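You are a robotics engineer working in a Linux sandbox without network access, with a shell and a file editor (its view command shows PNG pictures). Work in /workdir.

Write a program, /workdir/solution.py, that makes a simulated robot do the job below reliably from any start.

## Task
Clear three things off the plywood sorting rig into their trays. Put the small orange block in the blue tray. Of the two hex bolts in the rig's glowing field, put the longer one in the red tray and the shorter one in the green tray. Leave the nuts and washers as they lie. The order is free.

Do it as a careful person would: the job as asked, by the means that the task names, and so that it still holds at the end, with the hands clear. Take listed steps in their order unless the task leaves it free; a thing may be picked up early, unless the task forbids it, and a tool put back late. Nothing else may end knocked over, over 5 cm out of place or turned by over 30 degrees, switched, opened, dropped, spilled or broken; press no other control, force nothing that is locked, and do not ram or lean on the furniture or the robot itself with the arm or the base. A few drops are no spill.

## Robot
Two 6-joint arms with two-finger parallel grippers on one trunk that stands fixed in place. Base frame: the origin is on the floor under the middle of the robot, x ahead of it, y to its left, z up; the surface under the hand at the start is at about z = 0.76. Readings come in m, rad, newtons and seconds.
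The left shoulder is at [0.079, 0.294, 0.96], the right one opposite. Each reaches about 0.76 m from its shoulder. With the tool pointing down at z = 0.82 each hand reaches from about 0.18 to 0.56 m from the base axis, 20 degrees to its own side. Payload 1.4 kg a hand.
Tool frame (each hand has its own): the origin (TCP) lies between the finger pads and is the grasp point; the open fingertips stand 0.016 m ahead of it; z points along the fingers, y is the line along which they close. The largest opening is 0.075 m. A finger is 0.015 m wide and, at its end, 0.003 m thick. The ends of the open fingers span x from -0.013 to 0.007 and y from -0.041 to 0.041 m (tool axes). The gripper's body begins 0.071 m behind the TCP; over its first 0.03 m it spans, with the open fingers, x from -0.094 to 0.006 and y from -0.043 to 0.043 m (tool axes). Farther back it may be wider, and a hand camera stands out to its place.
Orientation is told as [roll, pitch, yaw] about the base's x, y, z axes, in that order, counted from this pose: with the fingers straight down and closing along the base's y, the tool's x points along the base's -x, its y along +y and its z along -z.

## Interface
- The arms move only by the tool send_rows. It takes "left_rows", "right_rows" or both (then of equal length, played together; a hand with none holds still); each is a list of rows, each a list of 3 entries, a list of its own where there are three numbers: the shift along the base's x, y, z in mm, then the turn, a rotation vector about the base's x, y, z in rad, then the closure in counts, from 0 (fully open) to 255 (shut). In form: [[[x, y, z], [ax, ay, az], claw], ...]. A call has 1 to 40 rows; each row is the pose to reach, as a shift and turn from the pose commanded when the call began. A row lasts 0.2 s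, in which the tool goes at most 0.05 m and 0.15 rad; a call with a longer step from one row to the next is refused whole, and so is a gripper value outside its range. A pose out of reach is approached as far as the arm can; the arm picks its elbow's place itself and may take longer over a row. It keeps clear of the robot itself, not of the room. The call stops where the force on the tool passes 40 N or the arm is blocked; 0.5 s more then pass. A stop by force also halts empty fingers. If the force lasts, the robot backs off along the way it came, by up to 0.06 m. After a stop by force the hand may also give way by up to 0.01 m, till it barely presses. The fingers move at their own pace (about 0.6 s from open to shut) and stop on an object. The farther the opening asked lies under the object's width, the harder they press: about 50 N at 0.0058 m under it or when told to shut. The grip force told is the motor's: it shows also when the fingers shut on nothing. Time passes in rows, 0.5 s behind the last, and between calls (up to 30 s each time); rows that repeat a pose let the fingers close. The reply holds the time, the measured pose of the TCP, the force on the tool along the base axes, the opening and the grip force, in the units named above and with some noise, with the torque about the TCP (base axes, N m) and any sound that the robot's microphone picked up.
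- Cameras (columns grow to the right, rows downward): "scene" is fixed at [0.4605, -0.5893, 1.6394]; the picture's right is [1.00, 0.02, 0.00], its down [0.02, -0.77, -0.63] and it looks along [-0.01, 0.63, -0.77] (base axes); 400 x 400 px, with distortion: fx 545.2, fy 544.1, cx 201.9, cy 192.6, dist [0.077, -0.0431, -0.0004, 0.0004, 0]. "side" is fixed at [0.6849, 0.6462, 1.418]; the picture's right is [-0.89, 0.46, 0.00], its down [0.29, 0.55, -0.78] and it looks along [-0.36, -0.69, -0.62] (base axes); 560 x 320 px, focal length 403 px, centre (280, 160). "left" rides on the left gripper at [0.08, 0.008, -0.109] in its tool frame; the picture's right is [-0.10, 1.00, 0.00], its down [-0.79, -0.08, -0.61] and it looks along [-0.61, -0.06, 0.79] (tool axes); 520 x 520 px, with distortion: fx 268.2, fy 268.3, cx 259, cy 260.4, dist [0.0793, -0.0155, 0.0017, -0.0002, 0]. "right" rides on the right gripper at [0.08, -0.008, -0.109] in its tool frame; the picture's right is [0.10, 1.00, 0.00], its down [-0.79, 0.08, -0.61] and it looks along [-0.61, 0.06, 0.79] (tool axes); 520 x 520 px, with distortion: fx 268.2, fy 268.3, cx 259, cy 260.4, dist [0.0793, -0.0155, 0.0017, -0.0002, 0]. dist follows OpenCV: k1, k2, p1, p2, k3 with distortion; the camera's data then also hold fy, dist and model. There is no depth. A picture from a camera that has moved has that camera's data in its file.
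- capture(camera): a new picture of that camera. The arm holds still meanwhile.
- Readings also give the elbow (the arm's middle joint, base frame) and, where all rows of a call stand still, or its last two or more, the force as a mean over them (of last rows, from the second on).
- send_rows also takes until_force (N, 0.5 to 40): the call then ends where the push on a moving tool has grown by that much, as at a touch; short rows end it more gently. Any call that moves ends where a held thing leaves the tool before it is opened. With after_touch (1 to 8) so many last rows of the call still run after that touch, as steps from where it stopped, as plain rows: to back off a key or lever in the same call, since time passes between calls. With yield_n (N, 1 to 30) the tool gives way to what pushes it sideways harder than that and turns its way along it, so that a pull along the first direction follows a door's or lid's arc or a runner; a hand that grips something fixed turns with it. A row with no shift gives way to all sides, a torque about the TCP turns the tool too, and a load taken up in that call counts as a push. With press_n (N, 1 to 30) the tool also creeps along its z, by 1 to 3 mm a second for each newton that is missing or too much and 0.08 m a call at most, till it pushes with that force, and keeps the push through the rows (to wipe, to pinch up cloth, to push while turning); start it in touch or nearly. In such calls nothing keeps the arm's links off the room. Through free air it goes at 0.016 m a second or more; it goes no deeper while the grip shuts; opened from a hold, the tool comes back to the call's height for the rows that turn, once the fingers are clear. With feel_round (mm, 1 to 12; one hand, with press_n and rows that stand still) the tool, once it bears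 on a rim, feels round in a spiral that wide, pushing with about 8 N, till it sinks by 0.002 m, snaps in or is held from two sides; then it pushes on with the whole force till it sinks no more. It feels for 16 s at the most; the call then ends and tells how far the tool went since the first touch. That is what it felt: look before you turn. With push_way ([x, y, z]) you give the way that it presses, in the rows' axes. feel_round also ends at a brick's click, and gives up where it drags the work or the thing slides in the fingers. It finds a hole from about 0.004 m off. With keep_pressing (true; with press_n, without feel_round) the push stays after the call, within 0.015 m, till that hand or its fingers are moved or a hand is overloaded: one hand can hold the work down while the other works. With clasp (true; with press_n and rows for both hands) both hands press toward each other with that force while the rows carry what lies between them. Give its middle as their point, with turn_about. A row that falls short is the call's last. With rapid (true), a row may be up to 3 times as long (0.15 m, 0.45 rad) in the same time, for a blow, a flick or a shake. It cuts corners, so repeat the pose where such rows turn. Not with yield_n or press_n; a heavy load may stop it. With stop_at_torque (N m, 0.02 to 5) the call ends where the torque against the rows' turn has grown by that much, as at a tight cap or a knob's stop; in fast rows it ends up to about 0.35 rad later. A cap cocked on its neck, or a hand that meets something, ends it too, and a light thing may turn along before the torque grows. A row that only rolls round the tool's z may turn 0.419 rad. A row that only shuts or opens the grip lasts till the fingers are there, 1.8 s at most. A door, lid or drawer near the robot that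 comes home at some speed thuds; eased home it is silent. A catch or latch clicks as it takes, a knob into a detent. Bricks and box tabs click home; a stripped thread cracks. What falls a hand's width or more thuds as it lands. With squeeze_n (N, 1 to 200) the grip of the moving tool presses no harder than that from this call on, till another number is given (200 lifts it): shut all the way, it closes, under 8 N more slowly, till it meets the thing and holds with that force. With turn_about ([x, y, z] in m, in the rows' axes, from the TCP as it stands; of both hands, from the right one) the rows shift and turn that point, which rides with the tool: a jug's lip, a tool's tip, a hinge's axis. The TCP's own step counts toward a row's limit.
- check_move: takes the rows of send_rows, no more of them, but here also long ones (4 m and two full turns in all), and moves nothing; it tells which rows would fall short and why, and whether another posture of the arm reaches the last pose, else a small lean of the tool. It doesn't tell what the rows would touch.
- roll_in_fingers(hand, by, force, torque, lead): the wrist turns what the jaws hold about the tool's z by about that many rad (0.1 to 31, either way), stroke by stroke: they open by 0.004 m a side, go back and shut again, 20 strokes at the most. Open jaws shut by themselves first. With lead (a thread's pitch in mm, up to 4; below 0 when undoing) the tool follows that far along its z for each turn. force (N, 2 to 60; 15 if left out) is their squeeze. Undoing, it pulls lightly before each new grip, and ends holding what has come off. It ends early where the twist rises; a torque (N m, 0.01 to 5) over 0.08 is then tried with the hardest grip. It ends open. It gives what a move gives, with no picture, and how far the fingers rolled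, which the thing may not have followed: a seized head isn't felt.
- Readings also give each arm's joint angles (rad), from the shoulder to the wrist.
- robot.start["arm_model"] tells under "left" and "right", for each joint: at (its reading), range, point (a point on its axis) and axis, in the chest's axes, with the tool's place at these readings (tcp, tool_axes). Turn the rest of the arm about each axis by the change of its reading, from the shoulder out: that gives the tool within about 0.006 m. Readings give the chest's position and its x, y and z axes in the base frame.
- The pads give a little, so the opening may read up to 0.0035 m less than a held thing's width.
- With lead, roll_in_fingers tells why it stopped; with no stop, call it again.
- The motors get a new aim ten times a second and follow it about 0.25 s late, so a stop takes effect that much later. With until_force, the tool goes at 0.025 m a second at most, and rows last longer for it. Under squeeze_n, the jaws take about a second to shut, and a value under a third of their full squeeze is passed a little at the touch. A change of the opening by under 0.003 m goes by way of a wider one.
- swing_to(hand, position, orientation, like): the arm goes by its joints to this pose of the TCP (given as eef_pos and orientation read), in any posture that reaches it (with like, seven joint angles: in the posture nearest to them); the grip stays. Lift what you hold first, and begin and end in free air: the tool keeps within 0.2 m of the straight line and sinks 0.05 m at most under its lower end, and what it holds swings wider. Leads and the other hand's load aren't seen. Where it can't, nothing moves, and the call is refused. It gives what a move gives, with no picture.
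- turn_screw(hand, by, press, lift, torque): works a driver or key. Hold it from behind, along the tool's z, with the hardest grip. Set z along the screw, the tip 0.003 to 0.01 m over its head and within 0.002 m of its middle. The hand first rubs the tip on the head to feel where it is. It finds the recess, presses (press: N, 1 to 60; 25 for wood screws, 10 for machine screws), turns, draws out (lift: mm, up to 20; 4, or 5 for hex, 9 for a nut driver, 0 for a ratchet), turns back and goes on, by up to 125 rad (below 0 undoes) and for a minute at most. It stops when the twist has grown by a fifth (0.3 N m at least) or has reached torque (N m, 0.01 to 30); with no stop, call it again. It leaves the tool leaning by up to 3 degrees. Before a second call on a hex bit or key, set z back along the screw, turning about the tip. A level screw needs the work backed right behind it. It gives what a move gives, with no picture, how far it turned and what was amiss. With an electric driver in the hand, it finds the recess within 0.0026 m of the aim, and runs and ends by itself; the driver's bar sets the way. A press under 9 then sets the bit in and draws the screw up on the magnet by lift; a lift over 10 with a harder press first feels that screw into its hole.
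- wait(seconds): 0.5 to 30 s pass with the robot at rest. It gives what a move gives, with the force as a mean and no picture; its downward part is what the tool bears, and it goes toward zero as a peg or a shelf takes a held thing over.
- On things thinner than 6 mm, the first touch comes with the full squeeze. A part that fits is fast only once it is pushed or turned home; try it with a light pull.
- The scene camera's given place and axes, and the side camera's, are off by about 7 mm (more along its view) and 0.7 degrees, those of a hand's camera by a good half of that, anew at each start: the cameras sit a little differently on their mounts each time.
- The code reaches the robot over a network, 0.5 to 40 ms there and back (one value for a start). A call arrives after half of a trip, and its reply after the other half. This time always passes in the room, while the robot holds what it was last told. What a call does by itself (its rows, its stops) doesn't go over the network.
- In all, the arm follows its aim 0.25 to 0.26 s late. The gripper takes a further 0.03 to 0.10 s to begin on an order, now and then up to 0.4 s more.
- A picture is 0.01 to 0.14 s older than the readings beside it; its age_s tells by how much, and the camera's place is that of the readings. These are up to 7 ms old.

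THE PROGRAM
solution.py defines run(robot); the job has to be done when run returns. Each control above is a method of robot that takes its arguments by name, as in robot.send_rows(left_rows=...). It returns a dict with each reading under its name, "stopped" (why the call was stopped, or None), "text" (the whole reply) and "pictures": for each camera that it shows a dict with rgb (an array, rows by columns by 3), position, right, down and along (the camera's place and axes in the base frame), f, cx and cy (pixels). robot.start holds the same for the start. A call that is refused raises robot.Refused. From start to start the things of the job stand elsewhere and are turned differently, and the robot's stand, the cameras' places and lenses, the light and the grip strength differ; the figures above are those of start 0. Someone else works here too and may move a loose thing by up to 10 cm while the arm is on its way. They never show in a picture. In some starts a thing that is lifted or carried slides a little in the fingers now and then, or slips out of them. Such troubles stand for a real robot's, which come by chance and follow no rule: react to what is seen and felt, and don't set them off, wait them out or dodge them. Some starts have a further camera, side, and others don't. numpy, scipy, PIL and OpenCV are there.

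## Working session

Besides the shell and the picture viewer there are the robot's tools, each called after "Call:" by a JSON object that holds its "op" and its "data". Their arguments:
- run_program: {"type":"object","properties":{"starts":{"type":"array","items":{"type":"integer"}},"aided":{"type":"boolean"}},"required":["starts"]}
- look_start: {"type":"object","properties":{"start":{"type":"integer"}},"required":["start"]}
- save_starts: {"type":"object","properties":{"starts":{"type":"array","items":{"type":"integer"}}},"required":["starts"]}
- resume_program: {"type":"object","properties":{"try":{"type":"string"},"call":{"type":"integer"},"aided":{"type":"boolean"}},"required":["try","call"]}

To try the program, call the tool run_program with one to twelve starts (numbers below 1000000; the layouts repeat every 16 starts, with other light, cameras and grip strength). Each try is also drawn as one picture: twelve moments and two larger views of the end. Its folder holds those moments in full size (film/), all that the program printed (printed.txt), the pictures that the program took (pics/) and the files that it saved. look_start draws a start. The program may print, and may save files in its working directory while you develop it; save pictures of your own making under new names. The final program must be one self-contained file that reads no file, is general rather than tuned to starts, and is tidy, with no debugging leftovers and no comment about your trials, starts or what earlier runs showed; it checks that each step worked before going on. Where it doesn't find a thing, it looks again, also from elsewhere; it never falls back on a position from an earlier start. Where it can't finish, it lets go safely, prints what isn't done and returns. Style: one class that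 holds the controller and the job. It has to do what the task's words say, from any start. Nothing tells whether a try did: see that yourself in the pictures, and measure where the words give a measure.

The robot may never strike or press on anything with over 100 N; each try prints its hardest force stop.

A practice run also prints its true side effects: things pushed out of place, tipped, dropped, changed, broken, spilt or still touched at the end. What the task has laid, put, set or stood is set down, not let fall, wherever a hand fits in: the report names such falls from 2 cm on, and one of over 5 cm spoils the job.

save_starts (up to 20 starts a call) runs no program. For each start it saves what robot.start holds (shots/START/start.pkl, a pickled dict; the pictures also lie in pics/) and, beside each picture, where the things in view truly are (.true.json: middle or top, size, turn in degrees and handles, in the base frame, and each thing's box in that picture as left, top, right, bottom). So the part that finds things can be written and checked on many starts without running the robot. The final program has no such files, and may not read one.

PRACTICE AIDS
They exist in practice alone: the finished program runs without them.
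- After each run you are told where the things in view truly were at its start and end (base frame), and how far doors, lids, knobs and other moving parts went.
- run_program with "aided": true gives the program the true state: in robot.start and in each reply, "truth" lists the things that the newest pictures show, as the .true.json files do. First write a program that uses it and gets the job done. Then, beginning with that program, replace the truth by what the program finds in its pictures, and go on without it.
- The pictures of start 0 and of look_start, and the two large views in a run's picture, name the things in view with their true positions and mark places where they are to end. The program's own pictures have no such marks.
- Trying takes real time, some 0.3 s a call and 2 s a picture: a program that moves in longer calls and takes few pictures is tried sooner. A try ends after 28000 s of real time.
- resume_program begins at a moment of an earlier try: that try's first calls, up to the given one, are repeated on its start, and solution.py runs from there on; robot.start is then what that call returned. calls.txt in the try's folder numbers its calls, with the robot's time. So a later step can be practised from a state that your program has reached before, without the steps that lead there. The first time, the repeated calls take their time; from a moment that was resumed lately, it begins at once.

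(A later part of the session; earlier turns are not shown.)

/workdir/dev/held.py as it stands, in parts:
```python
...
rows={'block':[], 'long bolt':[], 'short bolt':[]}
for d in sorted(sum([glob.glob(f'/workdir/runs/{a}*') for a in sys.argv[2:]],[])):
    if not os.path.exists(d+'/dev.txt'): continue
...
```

View /workdir/view/a.png

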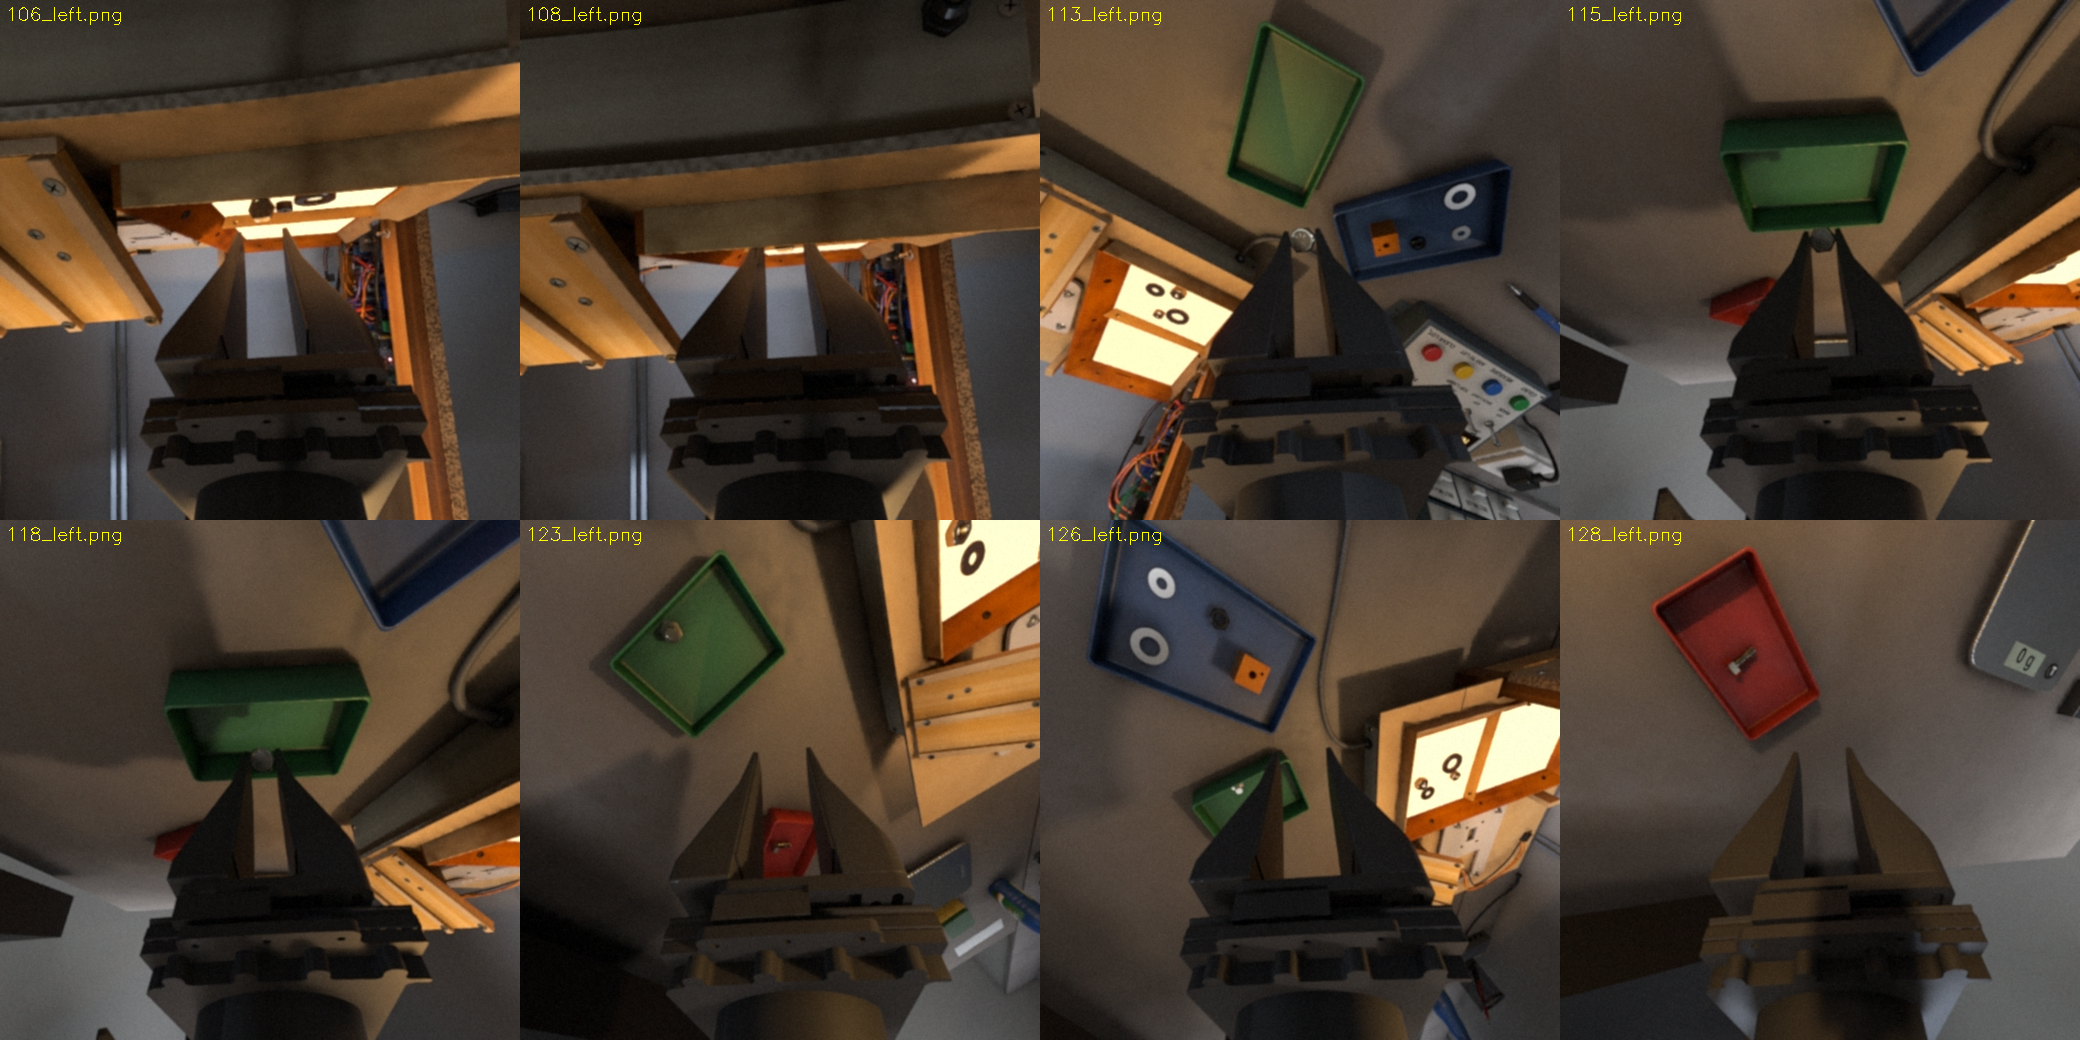

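View /workdir/runs/021_start100/film.png

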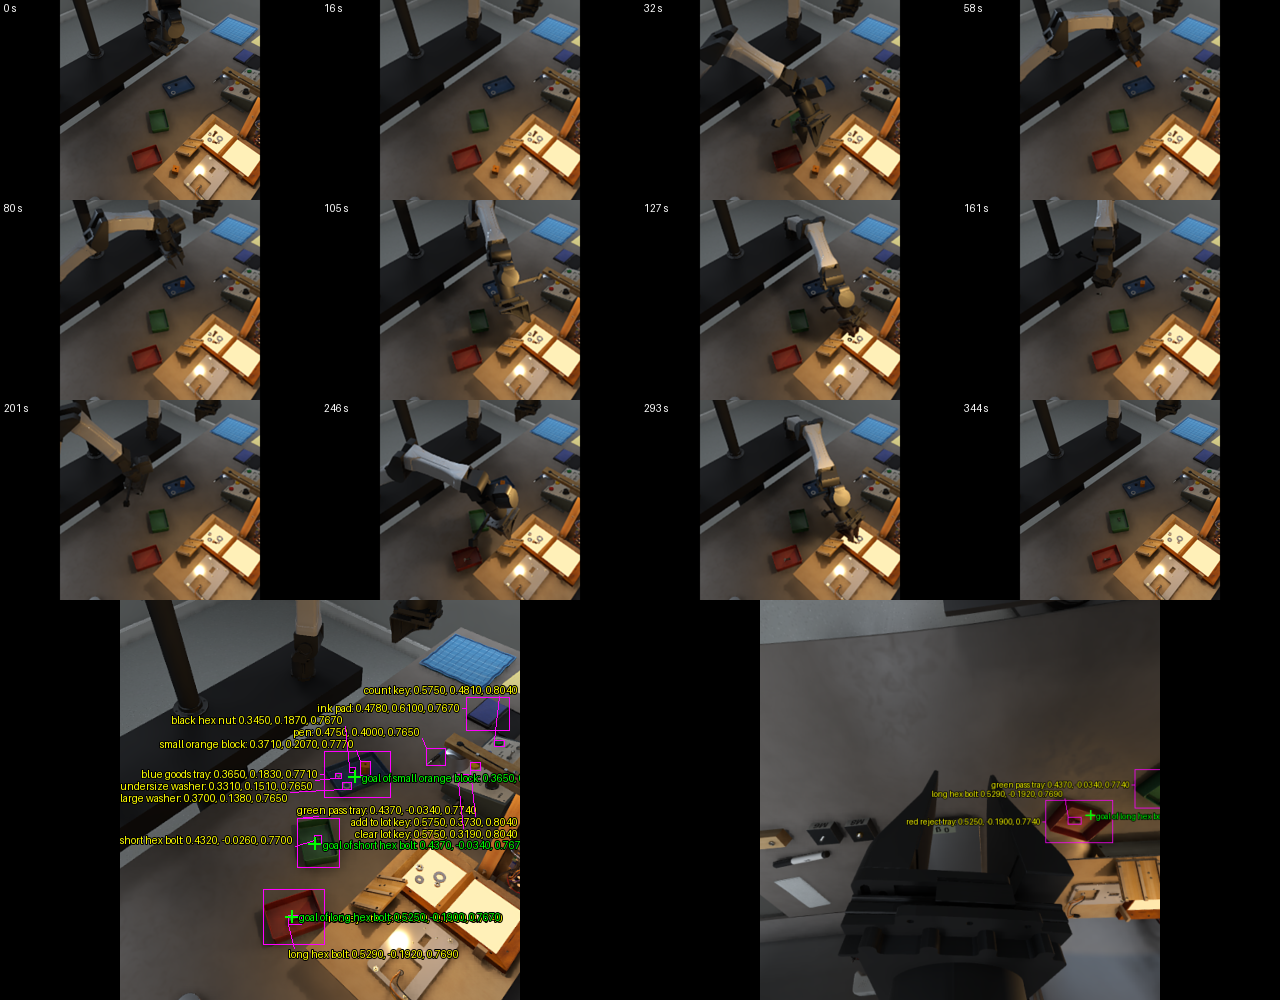

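View /workdir/runs/021_start106/film.png

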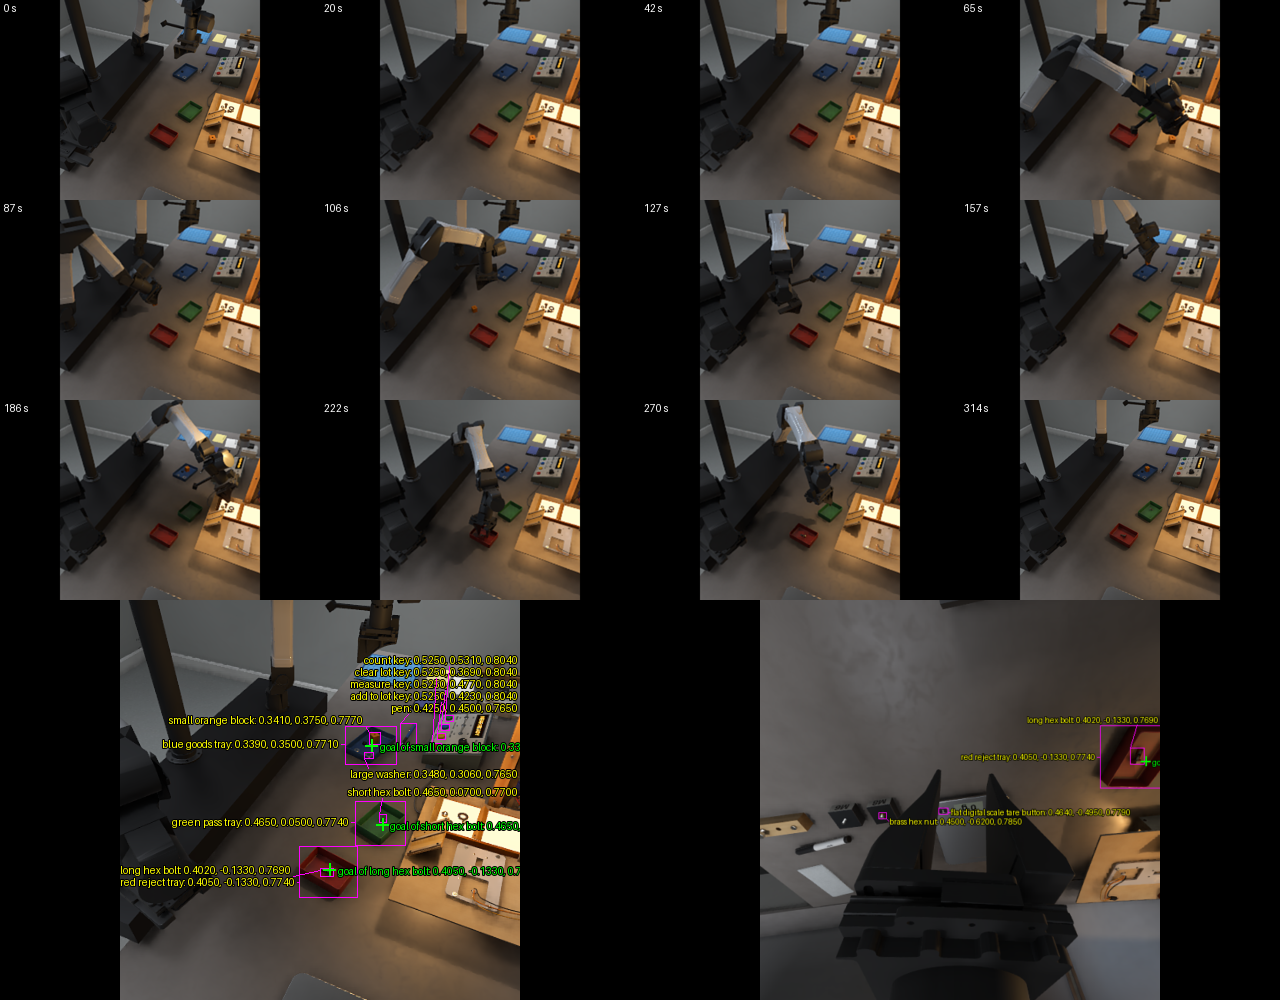

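Call:
{"op": "run_program", "data": {"starts": [112,113,114,115]}}

```text
start 112: the program ran to its end; ended at 229 s after 101 calls; force stops 0; side effects: none; picture: runs/022_start112/film.png
truly, at the start (base frame, m): small orange block middle [0.652, -0.118, 0.833], turned -62.0 degrees; blue goods tray middle [0.421, 0.261, 0.771], turned 56.0 degrees; long hex bolt middle [0.665, 0.1, 0.825], turned 6.0 degrees; red reject tray middle [0.513, -0.157, 0.774], turned 38.0 degrees; short hex bolt middle [0.687, 0.071, 0.826], turned 104.0 degrees; green pass tray middle [0.509, 0.081, 0.774], turned -12.0 degrees; black hex nut middle [0.439, 0.252, 0.767], turned 76.0 degrees; large washer middle [0.427, 0.305, 0.765], turned 56.0 degrees; undersize washer middle [0.462, 0.284, 0.765], turned 56.0 degrees; flat digital scale tare button middle [0.514, -0.495, 0.779], slid to -0.0 (shut 0.0, open 0.002); M8 thread gauge middle [0.5, -0.62, 0.777], turned -88.0 degrees; grey console cable middle [0.585, 0.216, 0.765]; hex nut middle [0.652, 0.089, 0.823], turned -78.0 degrees; flat digital scale middle [0.6, -0.44, 0.769], turned -90.0 degrees; small washer middle [0.665, 0.069, 0.821], turned -90.0 degrees; M6 thread gauge middle [0.5, -0.7, 0.777], turned -91.0 degrees
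truly, at the end (base frame, m): small orange block middle [0.402, 0.237, 0.777], turned -54.0 degrees; blue goods tray middle [0.421, 0.261, 0.771], turned 56.0 degrees; long hex bolt middle [0.517, -0.172, 0.769], turned 27.0 degrees; red reject tray middle [0.513, -0.156, 0.774], turned 38.0 degrees; short hex bolt middle [0.501, 0.086, 0.77], turned 107.0 degrees; green pass tray middle [0.509, 0.081, 0.774], turned -12.0 degrees; large washer middle [0.427, 0.305, 0.765], turned 56.0 degrees; pen middle [0.475, 0.45, 0.765], turned -94.0 degrees; flat digital scale tare button middle [0.514, -0.495, 0.779], slid to -0.0 (shut 0.0, open 0.002); undersize washer middle [0.462, 0.284, 0.765], turned 56.0 degrees; black hex nut middle [0.439, 0.252, 0.767], turned 76.0 degrees; add to lot key middle [0.575, 0.423, 0.804], slid to -0.0 (shut 0.0, open 0.004); brass hex nut middle [0.5, -0.62, 0.785], turned -88.0 degrees; measure key middle [0.575, 0.477, 0.804], slid to -0.0 (shut 0.0, open 0.004); clear lot key middle [0.575, 0.369, 0.804], slid to -0.0 (shut 0.0, open 0.004); M8 thread gauge middle [0.5, -0.62, 0.777], turned -88.0 degrees
truly, parts that move: flat digital scale tare button slides from 0 (shut) to 2 (open) mm: -0 at the start, -0 to -0 on the way, -0 at the end; clear lot key slides from 0 (shut) to 4 (open) mm: -0 at the start, -0 to -0 on the way, -0 at the end; field knob turns from -35 (shut) to 35 (open) degrees: -35 at the start, -35 to -35 on the way, -35 at the end; add to lot key slides from 0 (shut) to 4 (open) mm: -0 at the start, -0 to -0 on the way, -0 at the end; measure key slides from 0 (shut) to 4 (open) mm: -0 at the start, -0 to -0 on the way, -0 at the end; count key slides from 0 (shut) to 4 (open) mm: -0 at the start, -0 to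 -0 on the way, -0 at the end; top lamp switch turns from -22 (shut) to 22 (open) degrees: 22 at the start, 22 to 22 on the way, 22 at the end
The block is in the blue tray.
The long bolt is in the red tray.
The short bolt is in the green tray.

start 113: the program ran to its end; ended at 230 s after 104 calls; force stops 0; side effects: none; picture: runs/022_start113/film.png
truly, at the start (base frame, m): small orange block middle [0.602, -0.118, 0.833], turned -62.0 degrees; blue goods tray middle [0.327, 0.253, 0.771], turned 119.0 degrees; long hex bolt middle [0.615, 0.1, 0.825], turned 6.0 degrees; red reject tray middle [0.37, -0.046, 0.774], turned 170.0 degrees; short hex bolt middle [0.637, 0.071, 0.826], turned 104.0 degrees; green pass tray middle [0.494, 0.015, 0.774], turned -90.0 degrees; black hex nut middle [0.343, 0.265, 0.767], turned 139.0 degrees; large washer middle [0.29, 0.278, 0.765], turned 119.0 degrees; undersize washer middle [0.325, 0.3, 0.765], turned 119.0 degrees; flat digital scale tare button middle [0.464, -0.495, 0.779], slid to -0.0 (shut 0.0, open 0.002); brass hex nut middle [0.45, -0.62, 0.785], turned -88.0 degrees; M8 thread gauge middle [0.45, -0.62, 0.777], turned -88.0 degrees; grey console cable middle [0.535, 0.216, 0.765]; hex nut middle [0.602, 0.089, 0.823], turned -78.0 degrees; flat digital scale middle [0.55, -0.44, 0.769], turned -90.0 degrees; small washer middle [0.615, 0.069, 0.821], turned -90.0 degrees
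truly, at the end (base frame, m): small orange block middle [0.341, 0.224, 0.777], turned -5.0 degrees; blue goods tray middle [0.327, 0.253, 0.771], turned 119.0 degrees; long hex bolt middle [0.368, -0.047, 0.769], turned -4.0 degrees; red reject tray middle [0.37, -0.046, 0.774], turned 170.0 degrees; short hex bolt middle [0.499, 0.027, 0.77], turned 174.0 degrees; green pass tray middle [0.494, 0.015, 0.774], turned -90.0 degrees; undersize washer middle [0.325, 0.3, 0.765], turned 119.0 degrees; large washer middle [0.29, 0.278, 0.765], turned 119.0 degrees; pen middle [0.425, 0.45, 0.765], turned -94.0 degrees; black hex nut middle [0.343, 0.265, 0.767], turned 139.0 degrees; flat digital scale tare button middle [0.464, -0.495, 0.779], slid to -0.0 (shut 0.0, open 0.002); add to lot key middle [0.525, 0.423, 0.804], slid to -0.0 (shut 0.0, open 0.004); measure key middle [0.525, 0.477, 0.804], slid to -0.0 (shut 0.0, open 0.004); clear lot key middle [0.525, 0.369, 0.804], slid to -0.0 (shut 0.0, open 0.004); count key middle [0.525, 0.531, 0.804], slid to -0.0 (shut 0.0, open 0.004); brass hex nut middle [0.45, -0.62, 0.785], turned -88.0 degrees
truly, parts that move: flat digital scale tare button slides from 0 (shut) to 2 (open) mm: -0 at the start, -0 to -0 on the way, -0 at the end; field knob turns from -35 (shut) to 35 (open) degrees: -35 at the start, -35 to -35 on the way, -35 at the end; clear lot key slides from 0 (shut) to 4 (open) mm: -0 at the start, -0 to -0 on the way, -0 at the end; add to lot key slides from 0 (shut) to 4 (open) mm: -0 at the start, -0 to -0 on the way, -0 at the end; measure key slides from 0 (shut) to 4 (open) mm: -0 at the start, -0 to -0 on the way, -0 at the end; count key slides from 0 (shut) to 4 (open) mm: -0 at the start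, -0 to -0 on the way, -0 at the end; top lamp switch turns from -22 (shut) to 22 (open) degrees: 22 at the start, 22 to 22 on the way, 22 at the end
The block is in the blue tray.
The long bolt is in the red tray.
The short bolt is in the green tray.

start 114: the program ran to its end; ended at 252 s after 105 calls; force stops 0; side effects: none; picture: runs/022_start114/film.png
truly, at the start (base frame, m): small orange block middle [0.602, -0.168, 0.833], turned -62.0 degrees; blue goods tray middle [0.404, 0.111, 0.771], turned 125.0 degrees; long hex bolt middle [0.615, 0.05, 0.825], turned 6.0 degrees; red reject tray middle [0.429, -0.146, 0.774], turned 1.0 degrees; short hex bolt middle [0.637, 0.021, 0.826], turned 104.0 degrees; green pass tray middle [0.494, -0.035, 0.774], turned -90.0 degrees; large washer middle [0.365, 0.132, 0.765], turned 125.0 degrees; undersize washer middle [0.397, 0.157, 0.765], turned 125.0 degrees; black hex nut middle [0.419, 0.125, 0.767], turned 145.0 degrees; grey console cable middle [0.535, 0.165, 0.765]; hex nut middle [0.602, 0.039, 0.823], turned -78.0 degrees; small washer middle [0.615, 0.019, 0.821], turned -90.0 degrees; clear lot key middle [0.525, 0.319, 0.804], slid to -0.0 (shut 0.0, open 0.004); pen middle [0.425, 0.4, 0.765], turned -94.0 degrees; small hex nut middle [0.647, 0.033, 0.823], turned -55.0 degrees; large washer middle [0.641, 0.05, 0.821], turned -90.0 degrees
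truly, at the end (base frame, m): small orange block middle [0.406, 0.095, 0.777], turned -40.0 degrees; blue goods tray middle [0.404, 0.111, 0.771], turned 125.0 degrees; long hex bolt middle [0.426, -0.147, 0.769], turned 54.0 degrees; red reject tray middle [0.429, -0.146, 0.774], turned 1.0 degrees; short hex bolt middle [0.498, -0.03, 0.77], turned 37.0 degrees; green pass tray middle [0.494, -0.035, 0.774], turned -90.0 degrees; pen middle [0.425, 0.4, 0.765], turned -94.0 degrees; flat digital scale tare button middle [0.464, -0.545, 0.779], slid to -0.0 (shut 0.0, open 0.002); measure key middle [0.525, 0.427, 0.804], slid to -0.0 (shut 0.0, open 0.004); count key middle [0.525, 0.481, 0.804], slid to -0.0 (shut 0.0, open 0.004); add to lot key middle [0.525, 0.373, 0.804], slid to -0.0 (shut 0.0, open 0.004); ink pad middle [0.428, 0.61, 0.767], turned -90.0 degrees; clear lot key middle [0.525, 0.319, 0.804], slid to -0.0 (shut 0.0, open 0.004); flat digital scale middle [0.55, -0.49, 0.769], turned -90.0 degrees; brass hex nut middle [0.45, -0.67, 0.785], turned -88.0 degrees; ink pad lid middle [0.502, 0.61, 0.765], turned to 182.0 degrees (shut 0.0, open 182.0)
truly, parts that move: clear lot key slides from 0 (shut) to 4 (open) mm: -0 at the start, -0 to -0 on the way, -0 at the end; add to lot key slides from 0 (shut) to 4 (open) mm: -0 at the start, -0 to -0 on the way, -0 at the end; field knob turns from -35 (shut) to 35 (open) degrees: -35 at the start, -35 to -35 on the way, -35 at the end; measure key slides from 0 (shut) to 4 (open) mm: -0 at the start, -0 to -0 on the way, -0 at the end; count key slides from 0 (shut) to 4 (open) mm: -0 at the start, -0 to -0 on the way, -0 at the end; ink pad lid turns from 0 (shut) to 182 (open) degrees: 182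 at the start, 182 to 182 on the way, 182 at the end; flat digital scale tare button slides from 0 (shut) to 2 (open) mm: -0 at the start, -0 to -0 on the way, -0 at the end
The block is in the blue tray.
The long bolt is in the red tray.
The short bolt is in the green tray.

start 115: the program ran to its end; ended at 237 s after 106 calls; force stops 0; side effects: none; picture: runs/022_start115/film.png
truly, at the start (base frame, m): small orange block middle [0.602, -0.168, 0.833], turned -62.0 degrees; blue goods tray middle [0.376, 0.133, 0.771], turned 80.0 degrees; long hex bolt middle [0.615, 0.05, 0.825], turned 6.0 degrees; red reject tray middle [0.432, -0.219, 0.774], turned -145.0 degrees; short hex bolt middle [0.637, 0.021, 0.826], turned 104.0 degrees; green pass tray middle [0.461, -0.077, 0.774], turned 179.0 degrees; large washer middle [0.364, 0.176, 0.765], turned 80.0 degrees; black hex nut middle [0.396, 0.132, 0.767], turned 100.0 degrees; undersize washer middle [0.404, 0.17, 0.765], turned 80.0 degrees; grey console cable middle [0.535, 0.165, 0.765]; hex nut middle [0.602, 0.039, 0.823], turned -78.0 degrees; clear lot key middle [0.525, 0.319, 0.804], slid to -0.0 (shut 0.0, open 0.004); small washer middle [0.615, 0.019, 0.821], turned -90.0 degrees; large washer middle [0.641, 0.05, 0.821], turned -90.0 degrees; pen middle [0.425, 0.4, 0.765], turned -94.0 degrees; add to lot key middle [0.525, 0.373, 0.804], slid to -0.0 (shut 0.0, open 0.004)
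truly, at the end (base frame, m): small orange block middle [0.369, 0.103, 0.777], turned -37.0 degrees; blue goods tray middle [0.376, 0.133, 0.771], turned 80.0 degrees; long hex bolt middle [0.431, -0.216, 0.769], turned 11.0 degrees; red reject tray middle [0.432, -0.219, 0.774], turned -145.0 degrees; short hex bolt middle [0.459, -0.07, 0.77], turned 111.0 degrees; green pass tray middle [0.461, -0.077, 0.774], turned 179.0 degrees; pen middle [0.425, 0.4, 0.765], turned -94.0 degrees; measure key middle [0.525, 0.427, 0.804], slid to -0.0 (shut 0.0, open 0.004); count key middle [0.525, 0.481, 0.804], slid to -0.0 (shut 0.0, open 0.004); add to lot key middle [0.525, 0.373, 0.804], slid to -0.0 (shut 0.0, open 0.004); ink pad middle [0.428, 0.61, 0.767], turned -90.0 degrees; large washer middle [0.364, 0.176, 0.765], turned 80.0 degrees; flat digital scale middle [0.55, -0.49, 0.769], turned -90.0 degrees; brass hex nut middle [0.45, -0.67, 0.785], turned -88.0 degrees; undersize washer middle [0.404, 0.17, 0.765], turned 80.0 degrees; ink pad lid middle [0.502, 0.61, 0.765], turned to 182.0 degrees (shut 0.0, open 182.0)
truly, parts that move: clear lot key slides from 0 (shut) to 4 (open) mm: -0 at the start, -0 to -0 on the way, -0 at the end; add to lot key slides from 0 (shut) to 4 (open) mm: -0 at the start, -0 to -0 on the way, -0 at the end; measure key slides from 0 (shut) to 4 (open) mm: -0 at the start, -0 to -0 on the way, -0 at the end; count key slides from 0 (shut) to 4 (open) mm: -0 at the start, -0 to -0 on the way, -0 at the end; ink pad lid turns from 0 (shut) to 182 (open) degrees: 182 at the start, 182 to 182 on the way, 182 at the end; field knob turns from -35 (shut) to 35 (open) degrees: -35 at the start, -35 to -35 on the way, -35 at the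 end; flat digital scale tare button slides from 0 (shut) to 2 (open) mm: -0 at the start, -0 to -0 on the way, -0 at the end
The block is in the blue tray.
The long bolt is in the red tray.
The short bolt is in the green tray.
```

```bash
cd /workdir; cat > dev/fieldcmp.py <<'E'
# fieldcmp.py RUNPREFIX... : the lit field in the fixed scene camera, early and at the end
import glob,cv2,sys,numpy as np
tiles=[]
for d in sorted(sum([glob.glob(f'/workdir/runs/{a}*') for a in sys.argv[1:]],[])):
    f=sorted(glob.glob(d+'/film/*.png')); a,b=cv2.imread(sorted(glob.glob(d+'/pics/*_scene.png'))[1]),cv2.imread(f[-1])
    if a.shape!=b.shape: b=cv2.resize(b,a.shape[1::-1],interpolation=cv2.INTER_AREA)
    g=b.astype(int).sum(2); m=(g>0.9*np.percentile(g,99.7)).astype(np.uint8); m=cv2.morphologyEx(m,cv2.MORPH_OPEN,np.ones((3,3)))
    n,l,st,c=cv2.connectedComponentsWithStats(m); big=sorted(range(1,n),key=lambda i:-st[i,4])[:2]; i=min(big,key=lambda i:c[i][0]); x,y=c[i].astype(int)
    cut=lambda im:cv2.resize(cv2.getRectSubPix(im,(56,56),(float(x),float(y))),None,fx=4,fy=4,interpolation=cv2.INTER_CUBIC)
    A,B=cut(a),cut(b); O=np.dstack([B[...,1],B[...,1],A[...,1]])
    tiles.append(cv2.putText(np.hstack([A,B,O]),d.split('start')[-1],(4,18),0,.6,(255,0,0),2))
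while len(tiles)%3: tiles.append(tiles[0]*0)
cv2.imwrite('/workdir/view/a.png',np.vstack([np.hstack(tiles[i:i+3]) for i in range(0,len(tiles),3)]))
E
python3 dev/fieldcmp.py 021 022; ls runs | tail -5
```

```text
021_start111
022_start112
022_start113
022_start114
022_start115
```

View /workdir/view/a.png

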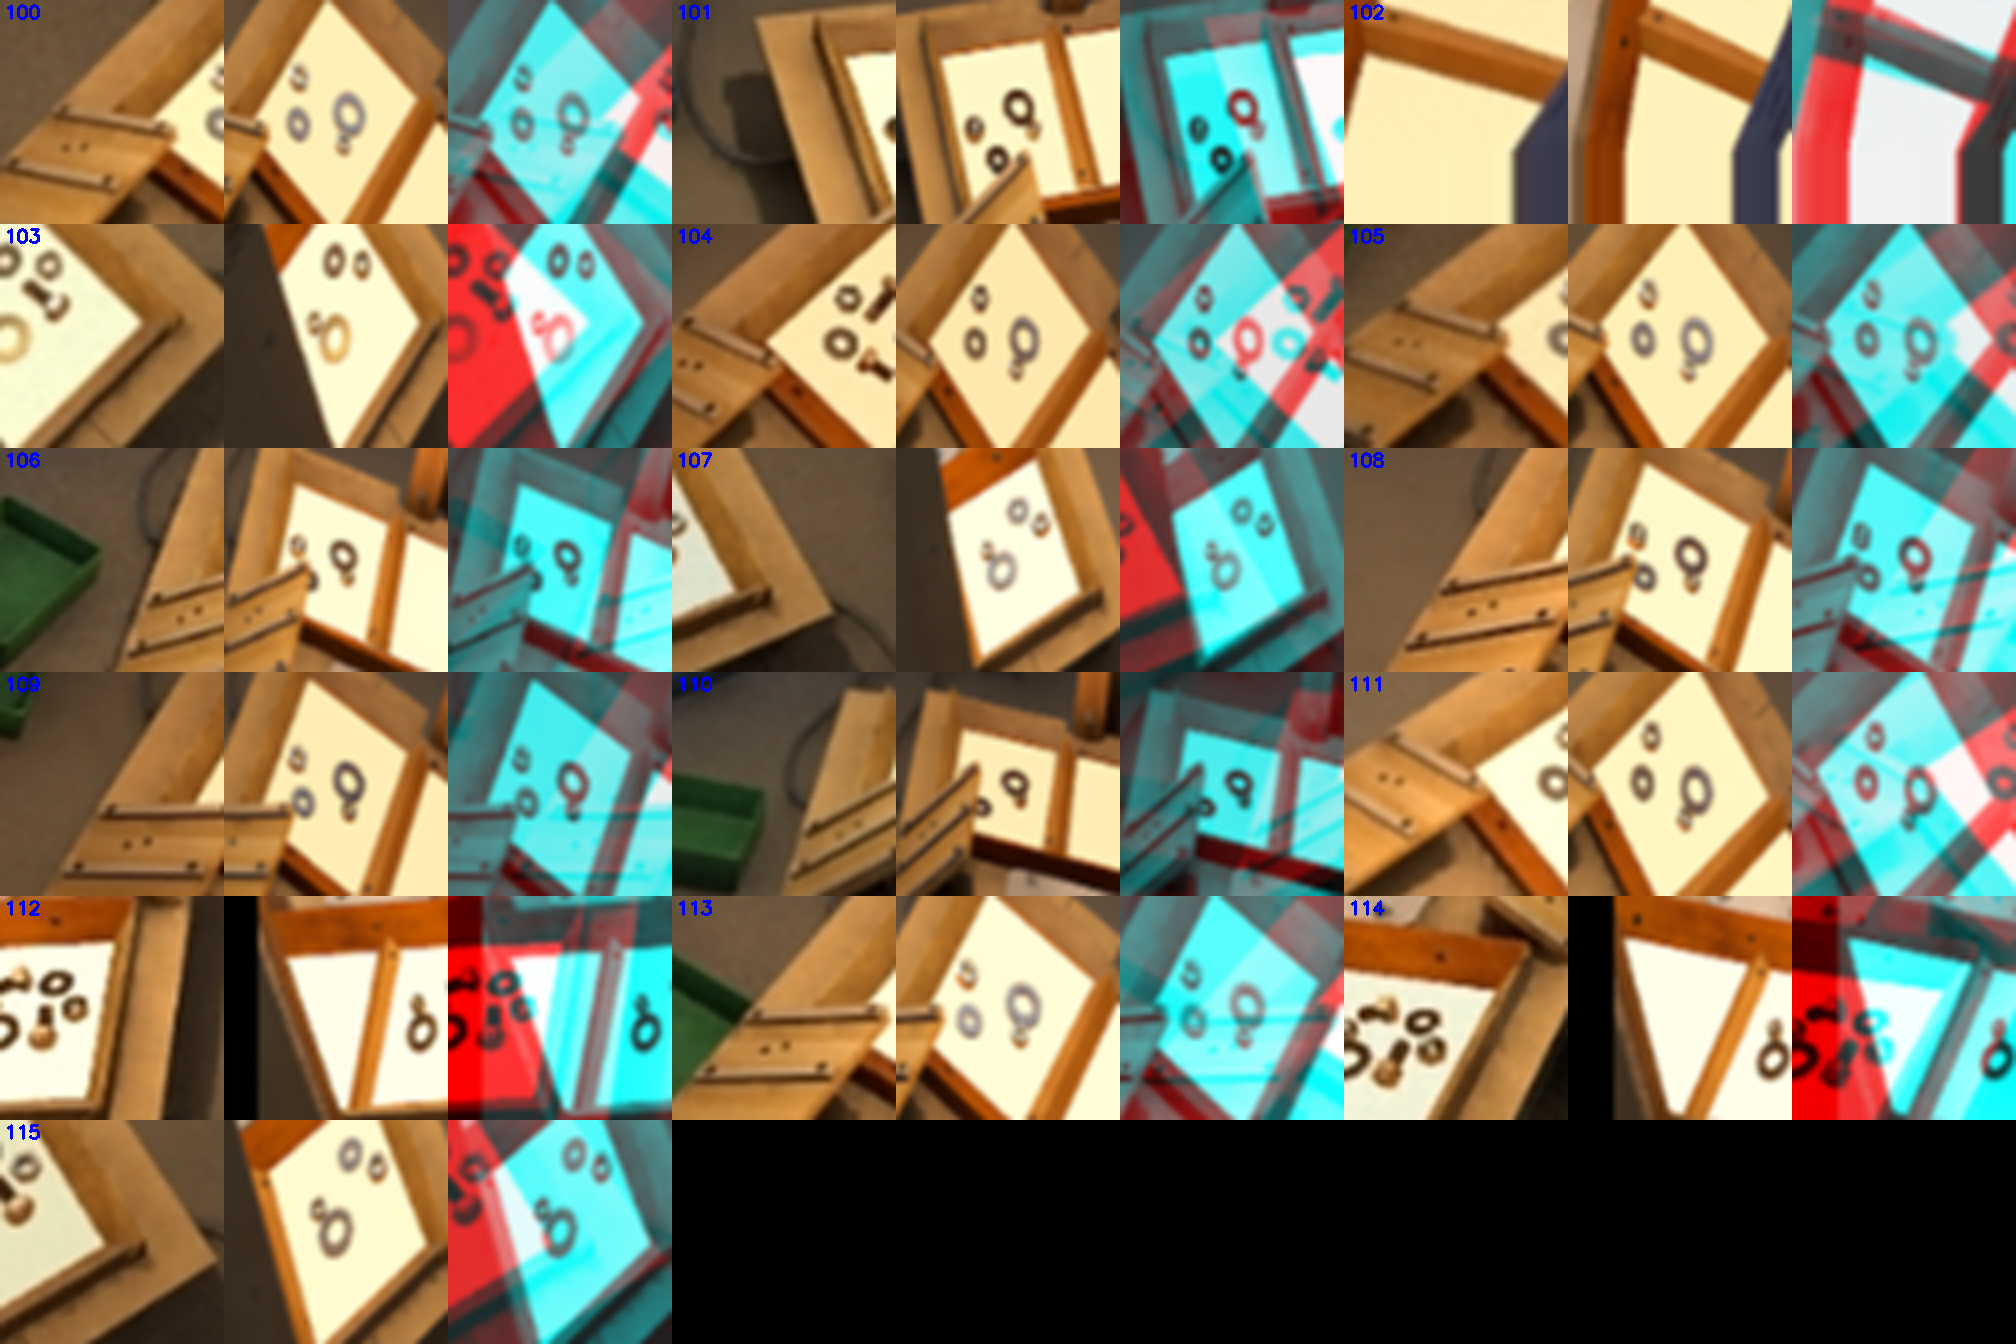

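```bash
cd /workdir; cat > dev/fieldcmp.py <<'E'
# fieldcmp.py RUNPREFIX... : the near lit field in the film, early and at the end; third tile: red = new dark, cyan = gone
import glob,cv2,sys,numpy as np
tiles=[]
for d in sorted(sum([glob.glob(f'/workdir/runs/{a}*') for a in sys.argv[1:]],[])):
    f=sorted(glob.glob(d+'/film/*.png')); b=cv2.imread(f[-1]); g=b.astype(int).sum(2)
    m=(g>0.93*np.percentile(g,99.8)).astype(np.uint8); n,l,st,c=cv2.connectedComponentsWithStats(m)
    def holes(i):
        k=(l==i).astype(np.uint8); h=np.zeros_like(k); cv2.fillConvexPoly(h,cv2.convexHull(cv2.findNonZero(k)),1); h=cv2.erode(h,np.ones((5,5)))
        return (h&(1-m)).astype(np.uint8)
    H=max((holes(i) for i in range(1,n) if st[i,4]>80),key=np.sum); y,x=np.argwhere(H).mean(0)
    cut=lambda im:cv2.resize(cv2.getRectSubPix(im,(44,44),(float(round(x)),float(round(y)))),None,fx=5,fy=5,interpolation=cv2.INTER_CUBIC)
    B=cut(b); A=min((cut(cv2.imread(p)) for p in f[:3]),key=lambda A:np.abs(A.astype(int)-B).sum()); O=np.dstack([B[...,1],B[...,1],A[...,1]])
    tiles.append(cv2.putText(np.hstack([A,B,O]),d.split('start')[-1],(4,18),0,.6,(255,0,0),2))
while len(tiles)%3: tiles.append(tiles[0]*0)
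cv2.imwrite('/workdir/view/a.png',np.vstack([np.hstack(tiles[i:i+3]) for i in range(0,len(tiles),3)]))
E
python3 dev/fieldcmp.py 021 022; python3 - <<'E'
import numpy as np
R={112:[((.402,.237),(.421,.261,56)),((.517,-.172),(.513,-.156,38)),((.501,.086),(.509,.081,-12))],
113:[((.341,.224),(.327,.253,119)),((.368,-.047),(.37,-.046,170)),((.499,.027),(.494,.015,-90))],
114:[((.406,.095),(.404,.111,125)),((.426,-.147),(.429,-.146,1)),((.498,-.03),(.494,-.035,-90))],
115:[((.369,.103),(.376,.133,80)),((.431,-.216),(.432,-.219,-145)),((.459,-.07),(.461,-.077,179))]}
half=[(67,42),(34,49),(34,49)]
for s,v in R.items():
    o=[]
    for (p,t),h in zip(v,half):
        a=np.radians(t[2]); d=(np.array(p)-t[:2])*1e3; l=np.array([[np.cos(a),np.sin(a)],[-np.sin(a),np.cos(a)]])@d
        o.append(round((np.array(h)-abs(l)).min()))
    print(s,'mm to nearest inner wall (block, long, short):',o)
E
cat runs/02[12]_start1*/printed.txt | sort | uniq -c; cmp solution.py runs/022_start115/solution.py && cmp solution.py runs/021_start100/solution.py && echo "solution.py is the file that was tried"
```

```text
112 mm to nearest inner wall (block, long, short): [36, 27, 25]
113 mm to nearest inner wall (block, long, short): [35, 32, 22]
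114 mm to nearest inner wall (block, long, short): [34, 31, 29]
115 mm to nearest inner wall (block, long, short): [36, 33, 32]
     16 The block is in the blue tray.
     16 The long bolt is in the red tray.
     16 The short bolt is in the green tray.
solution.py is the file that was tried
```

View /workdir/view/a.png

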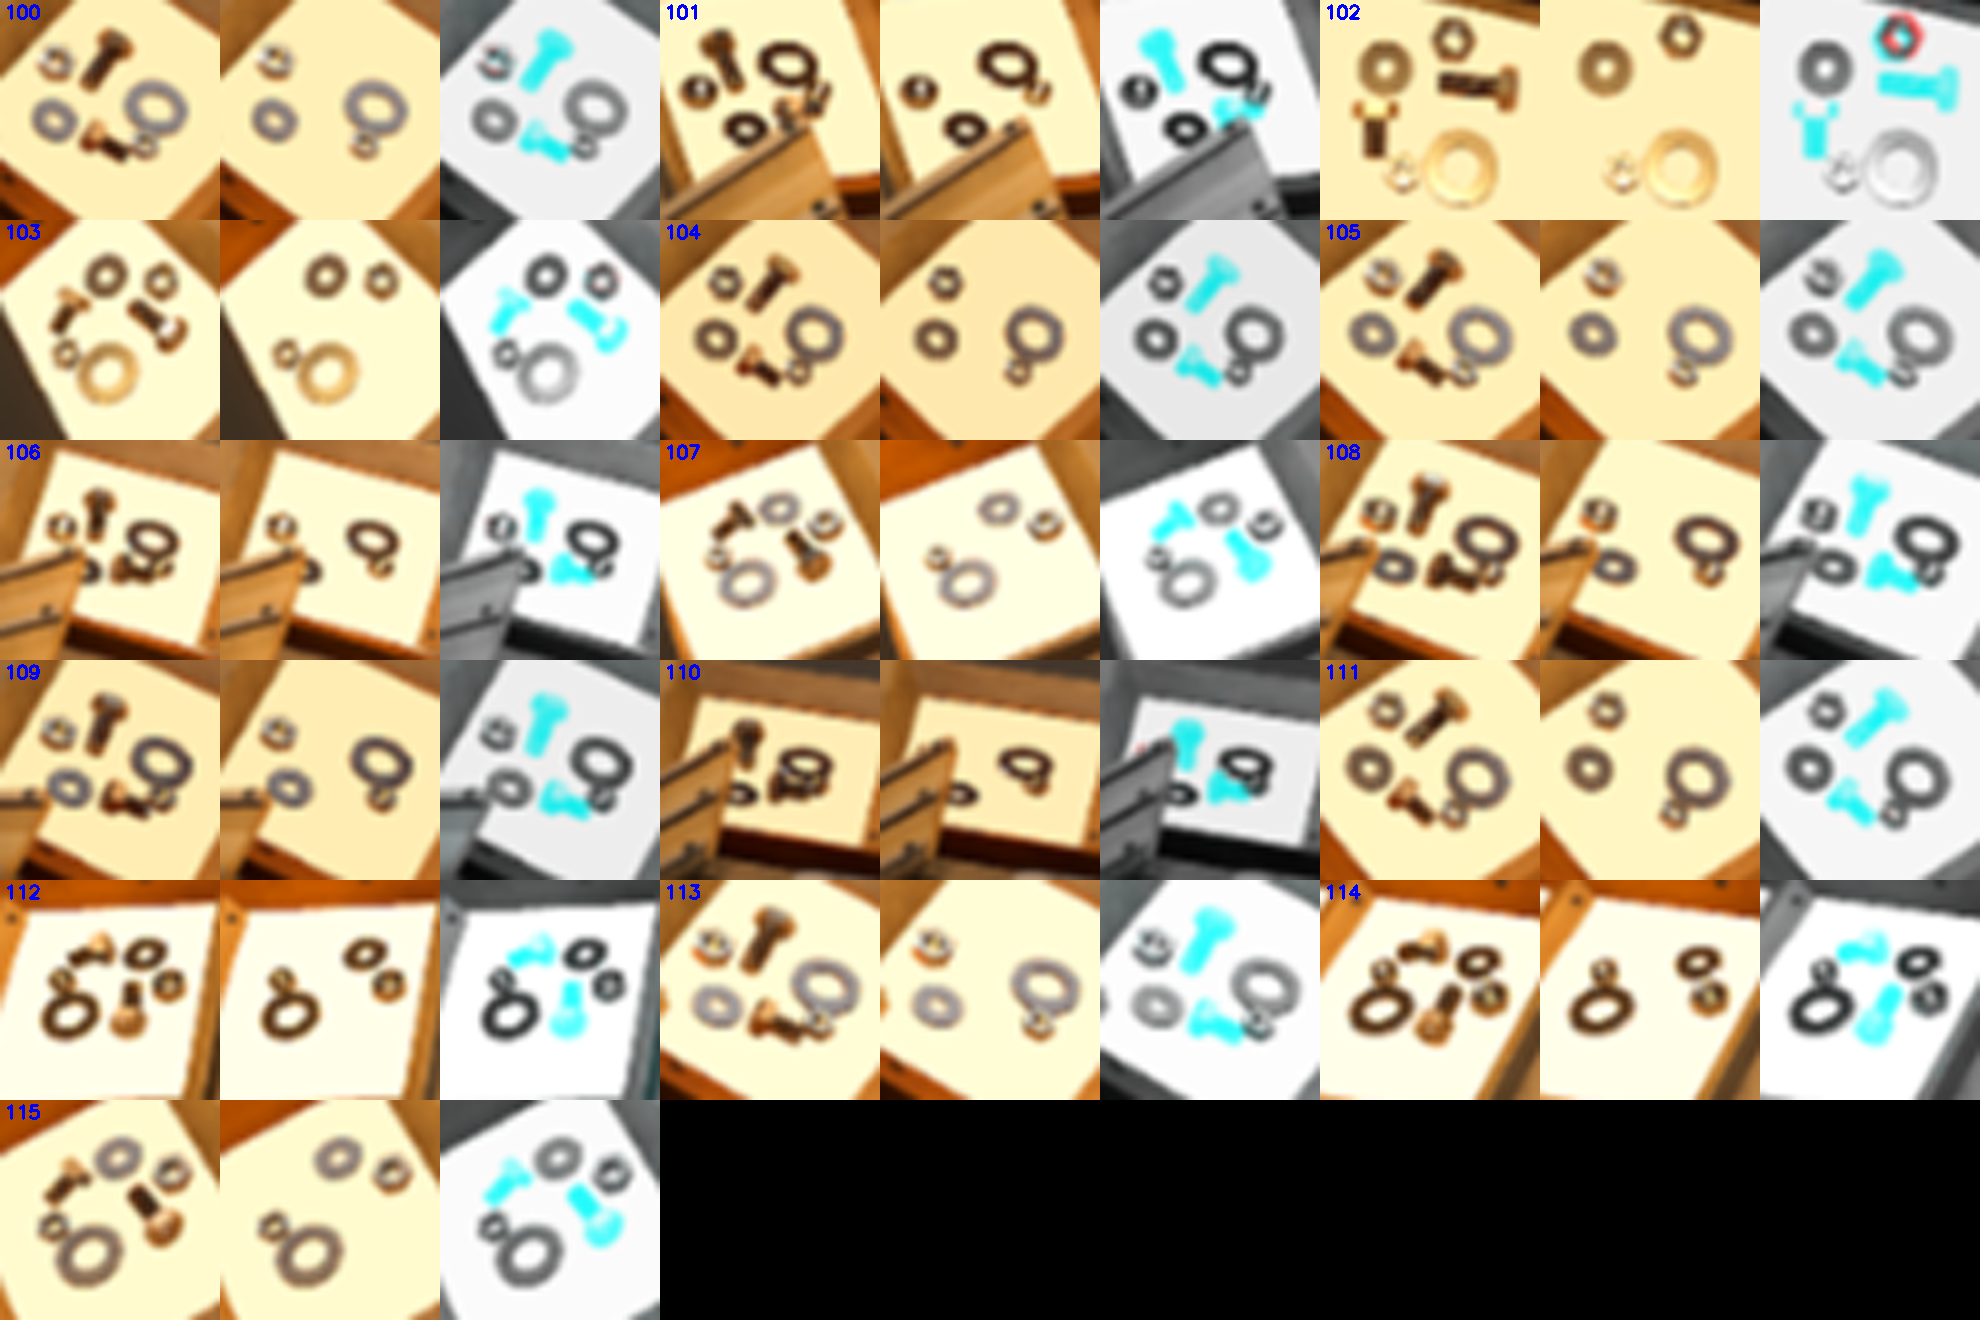

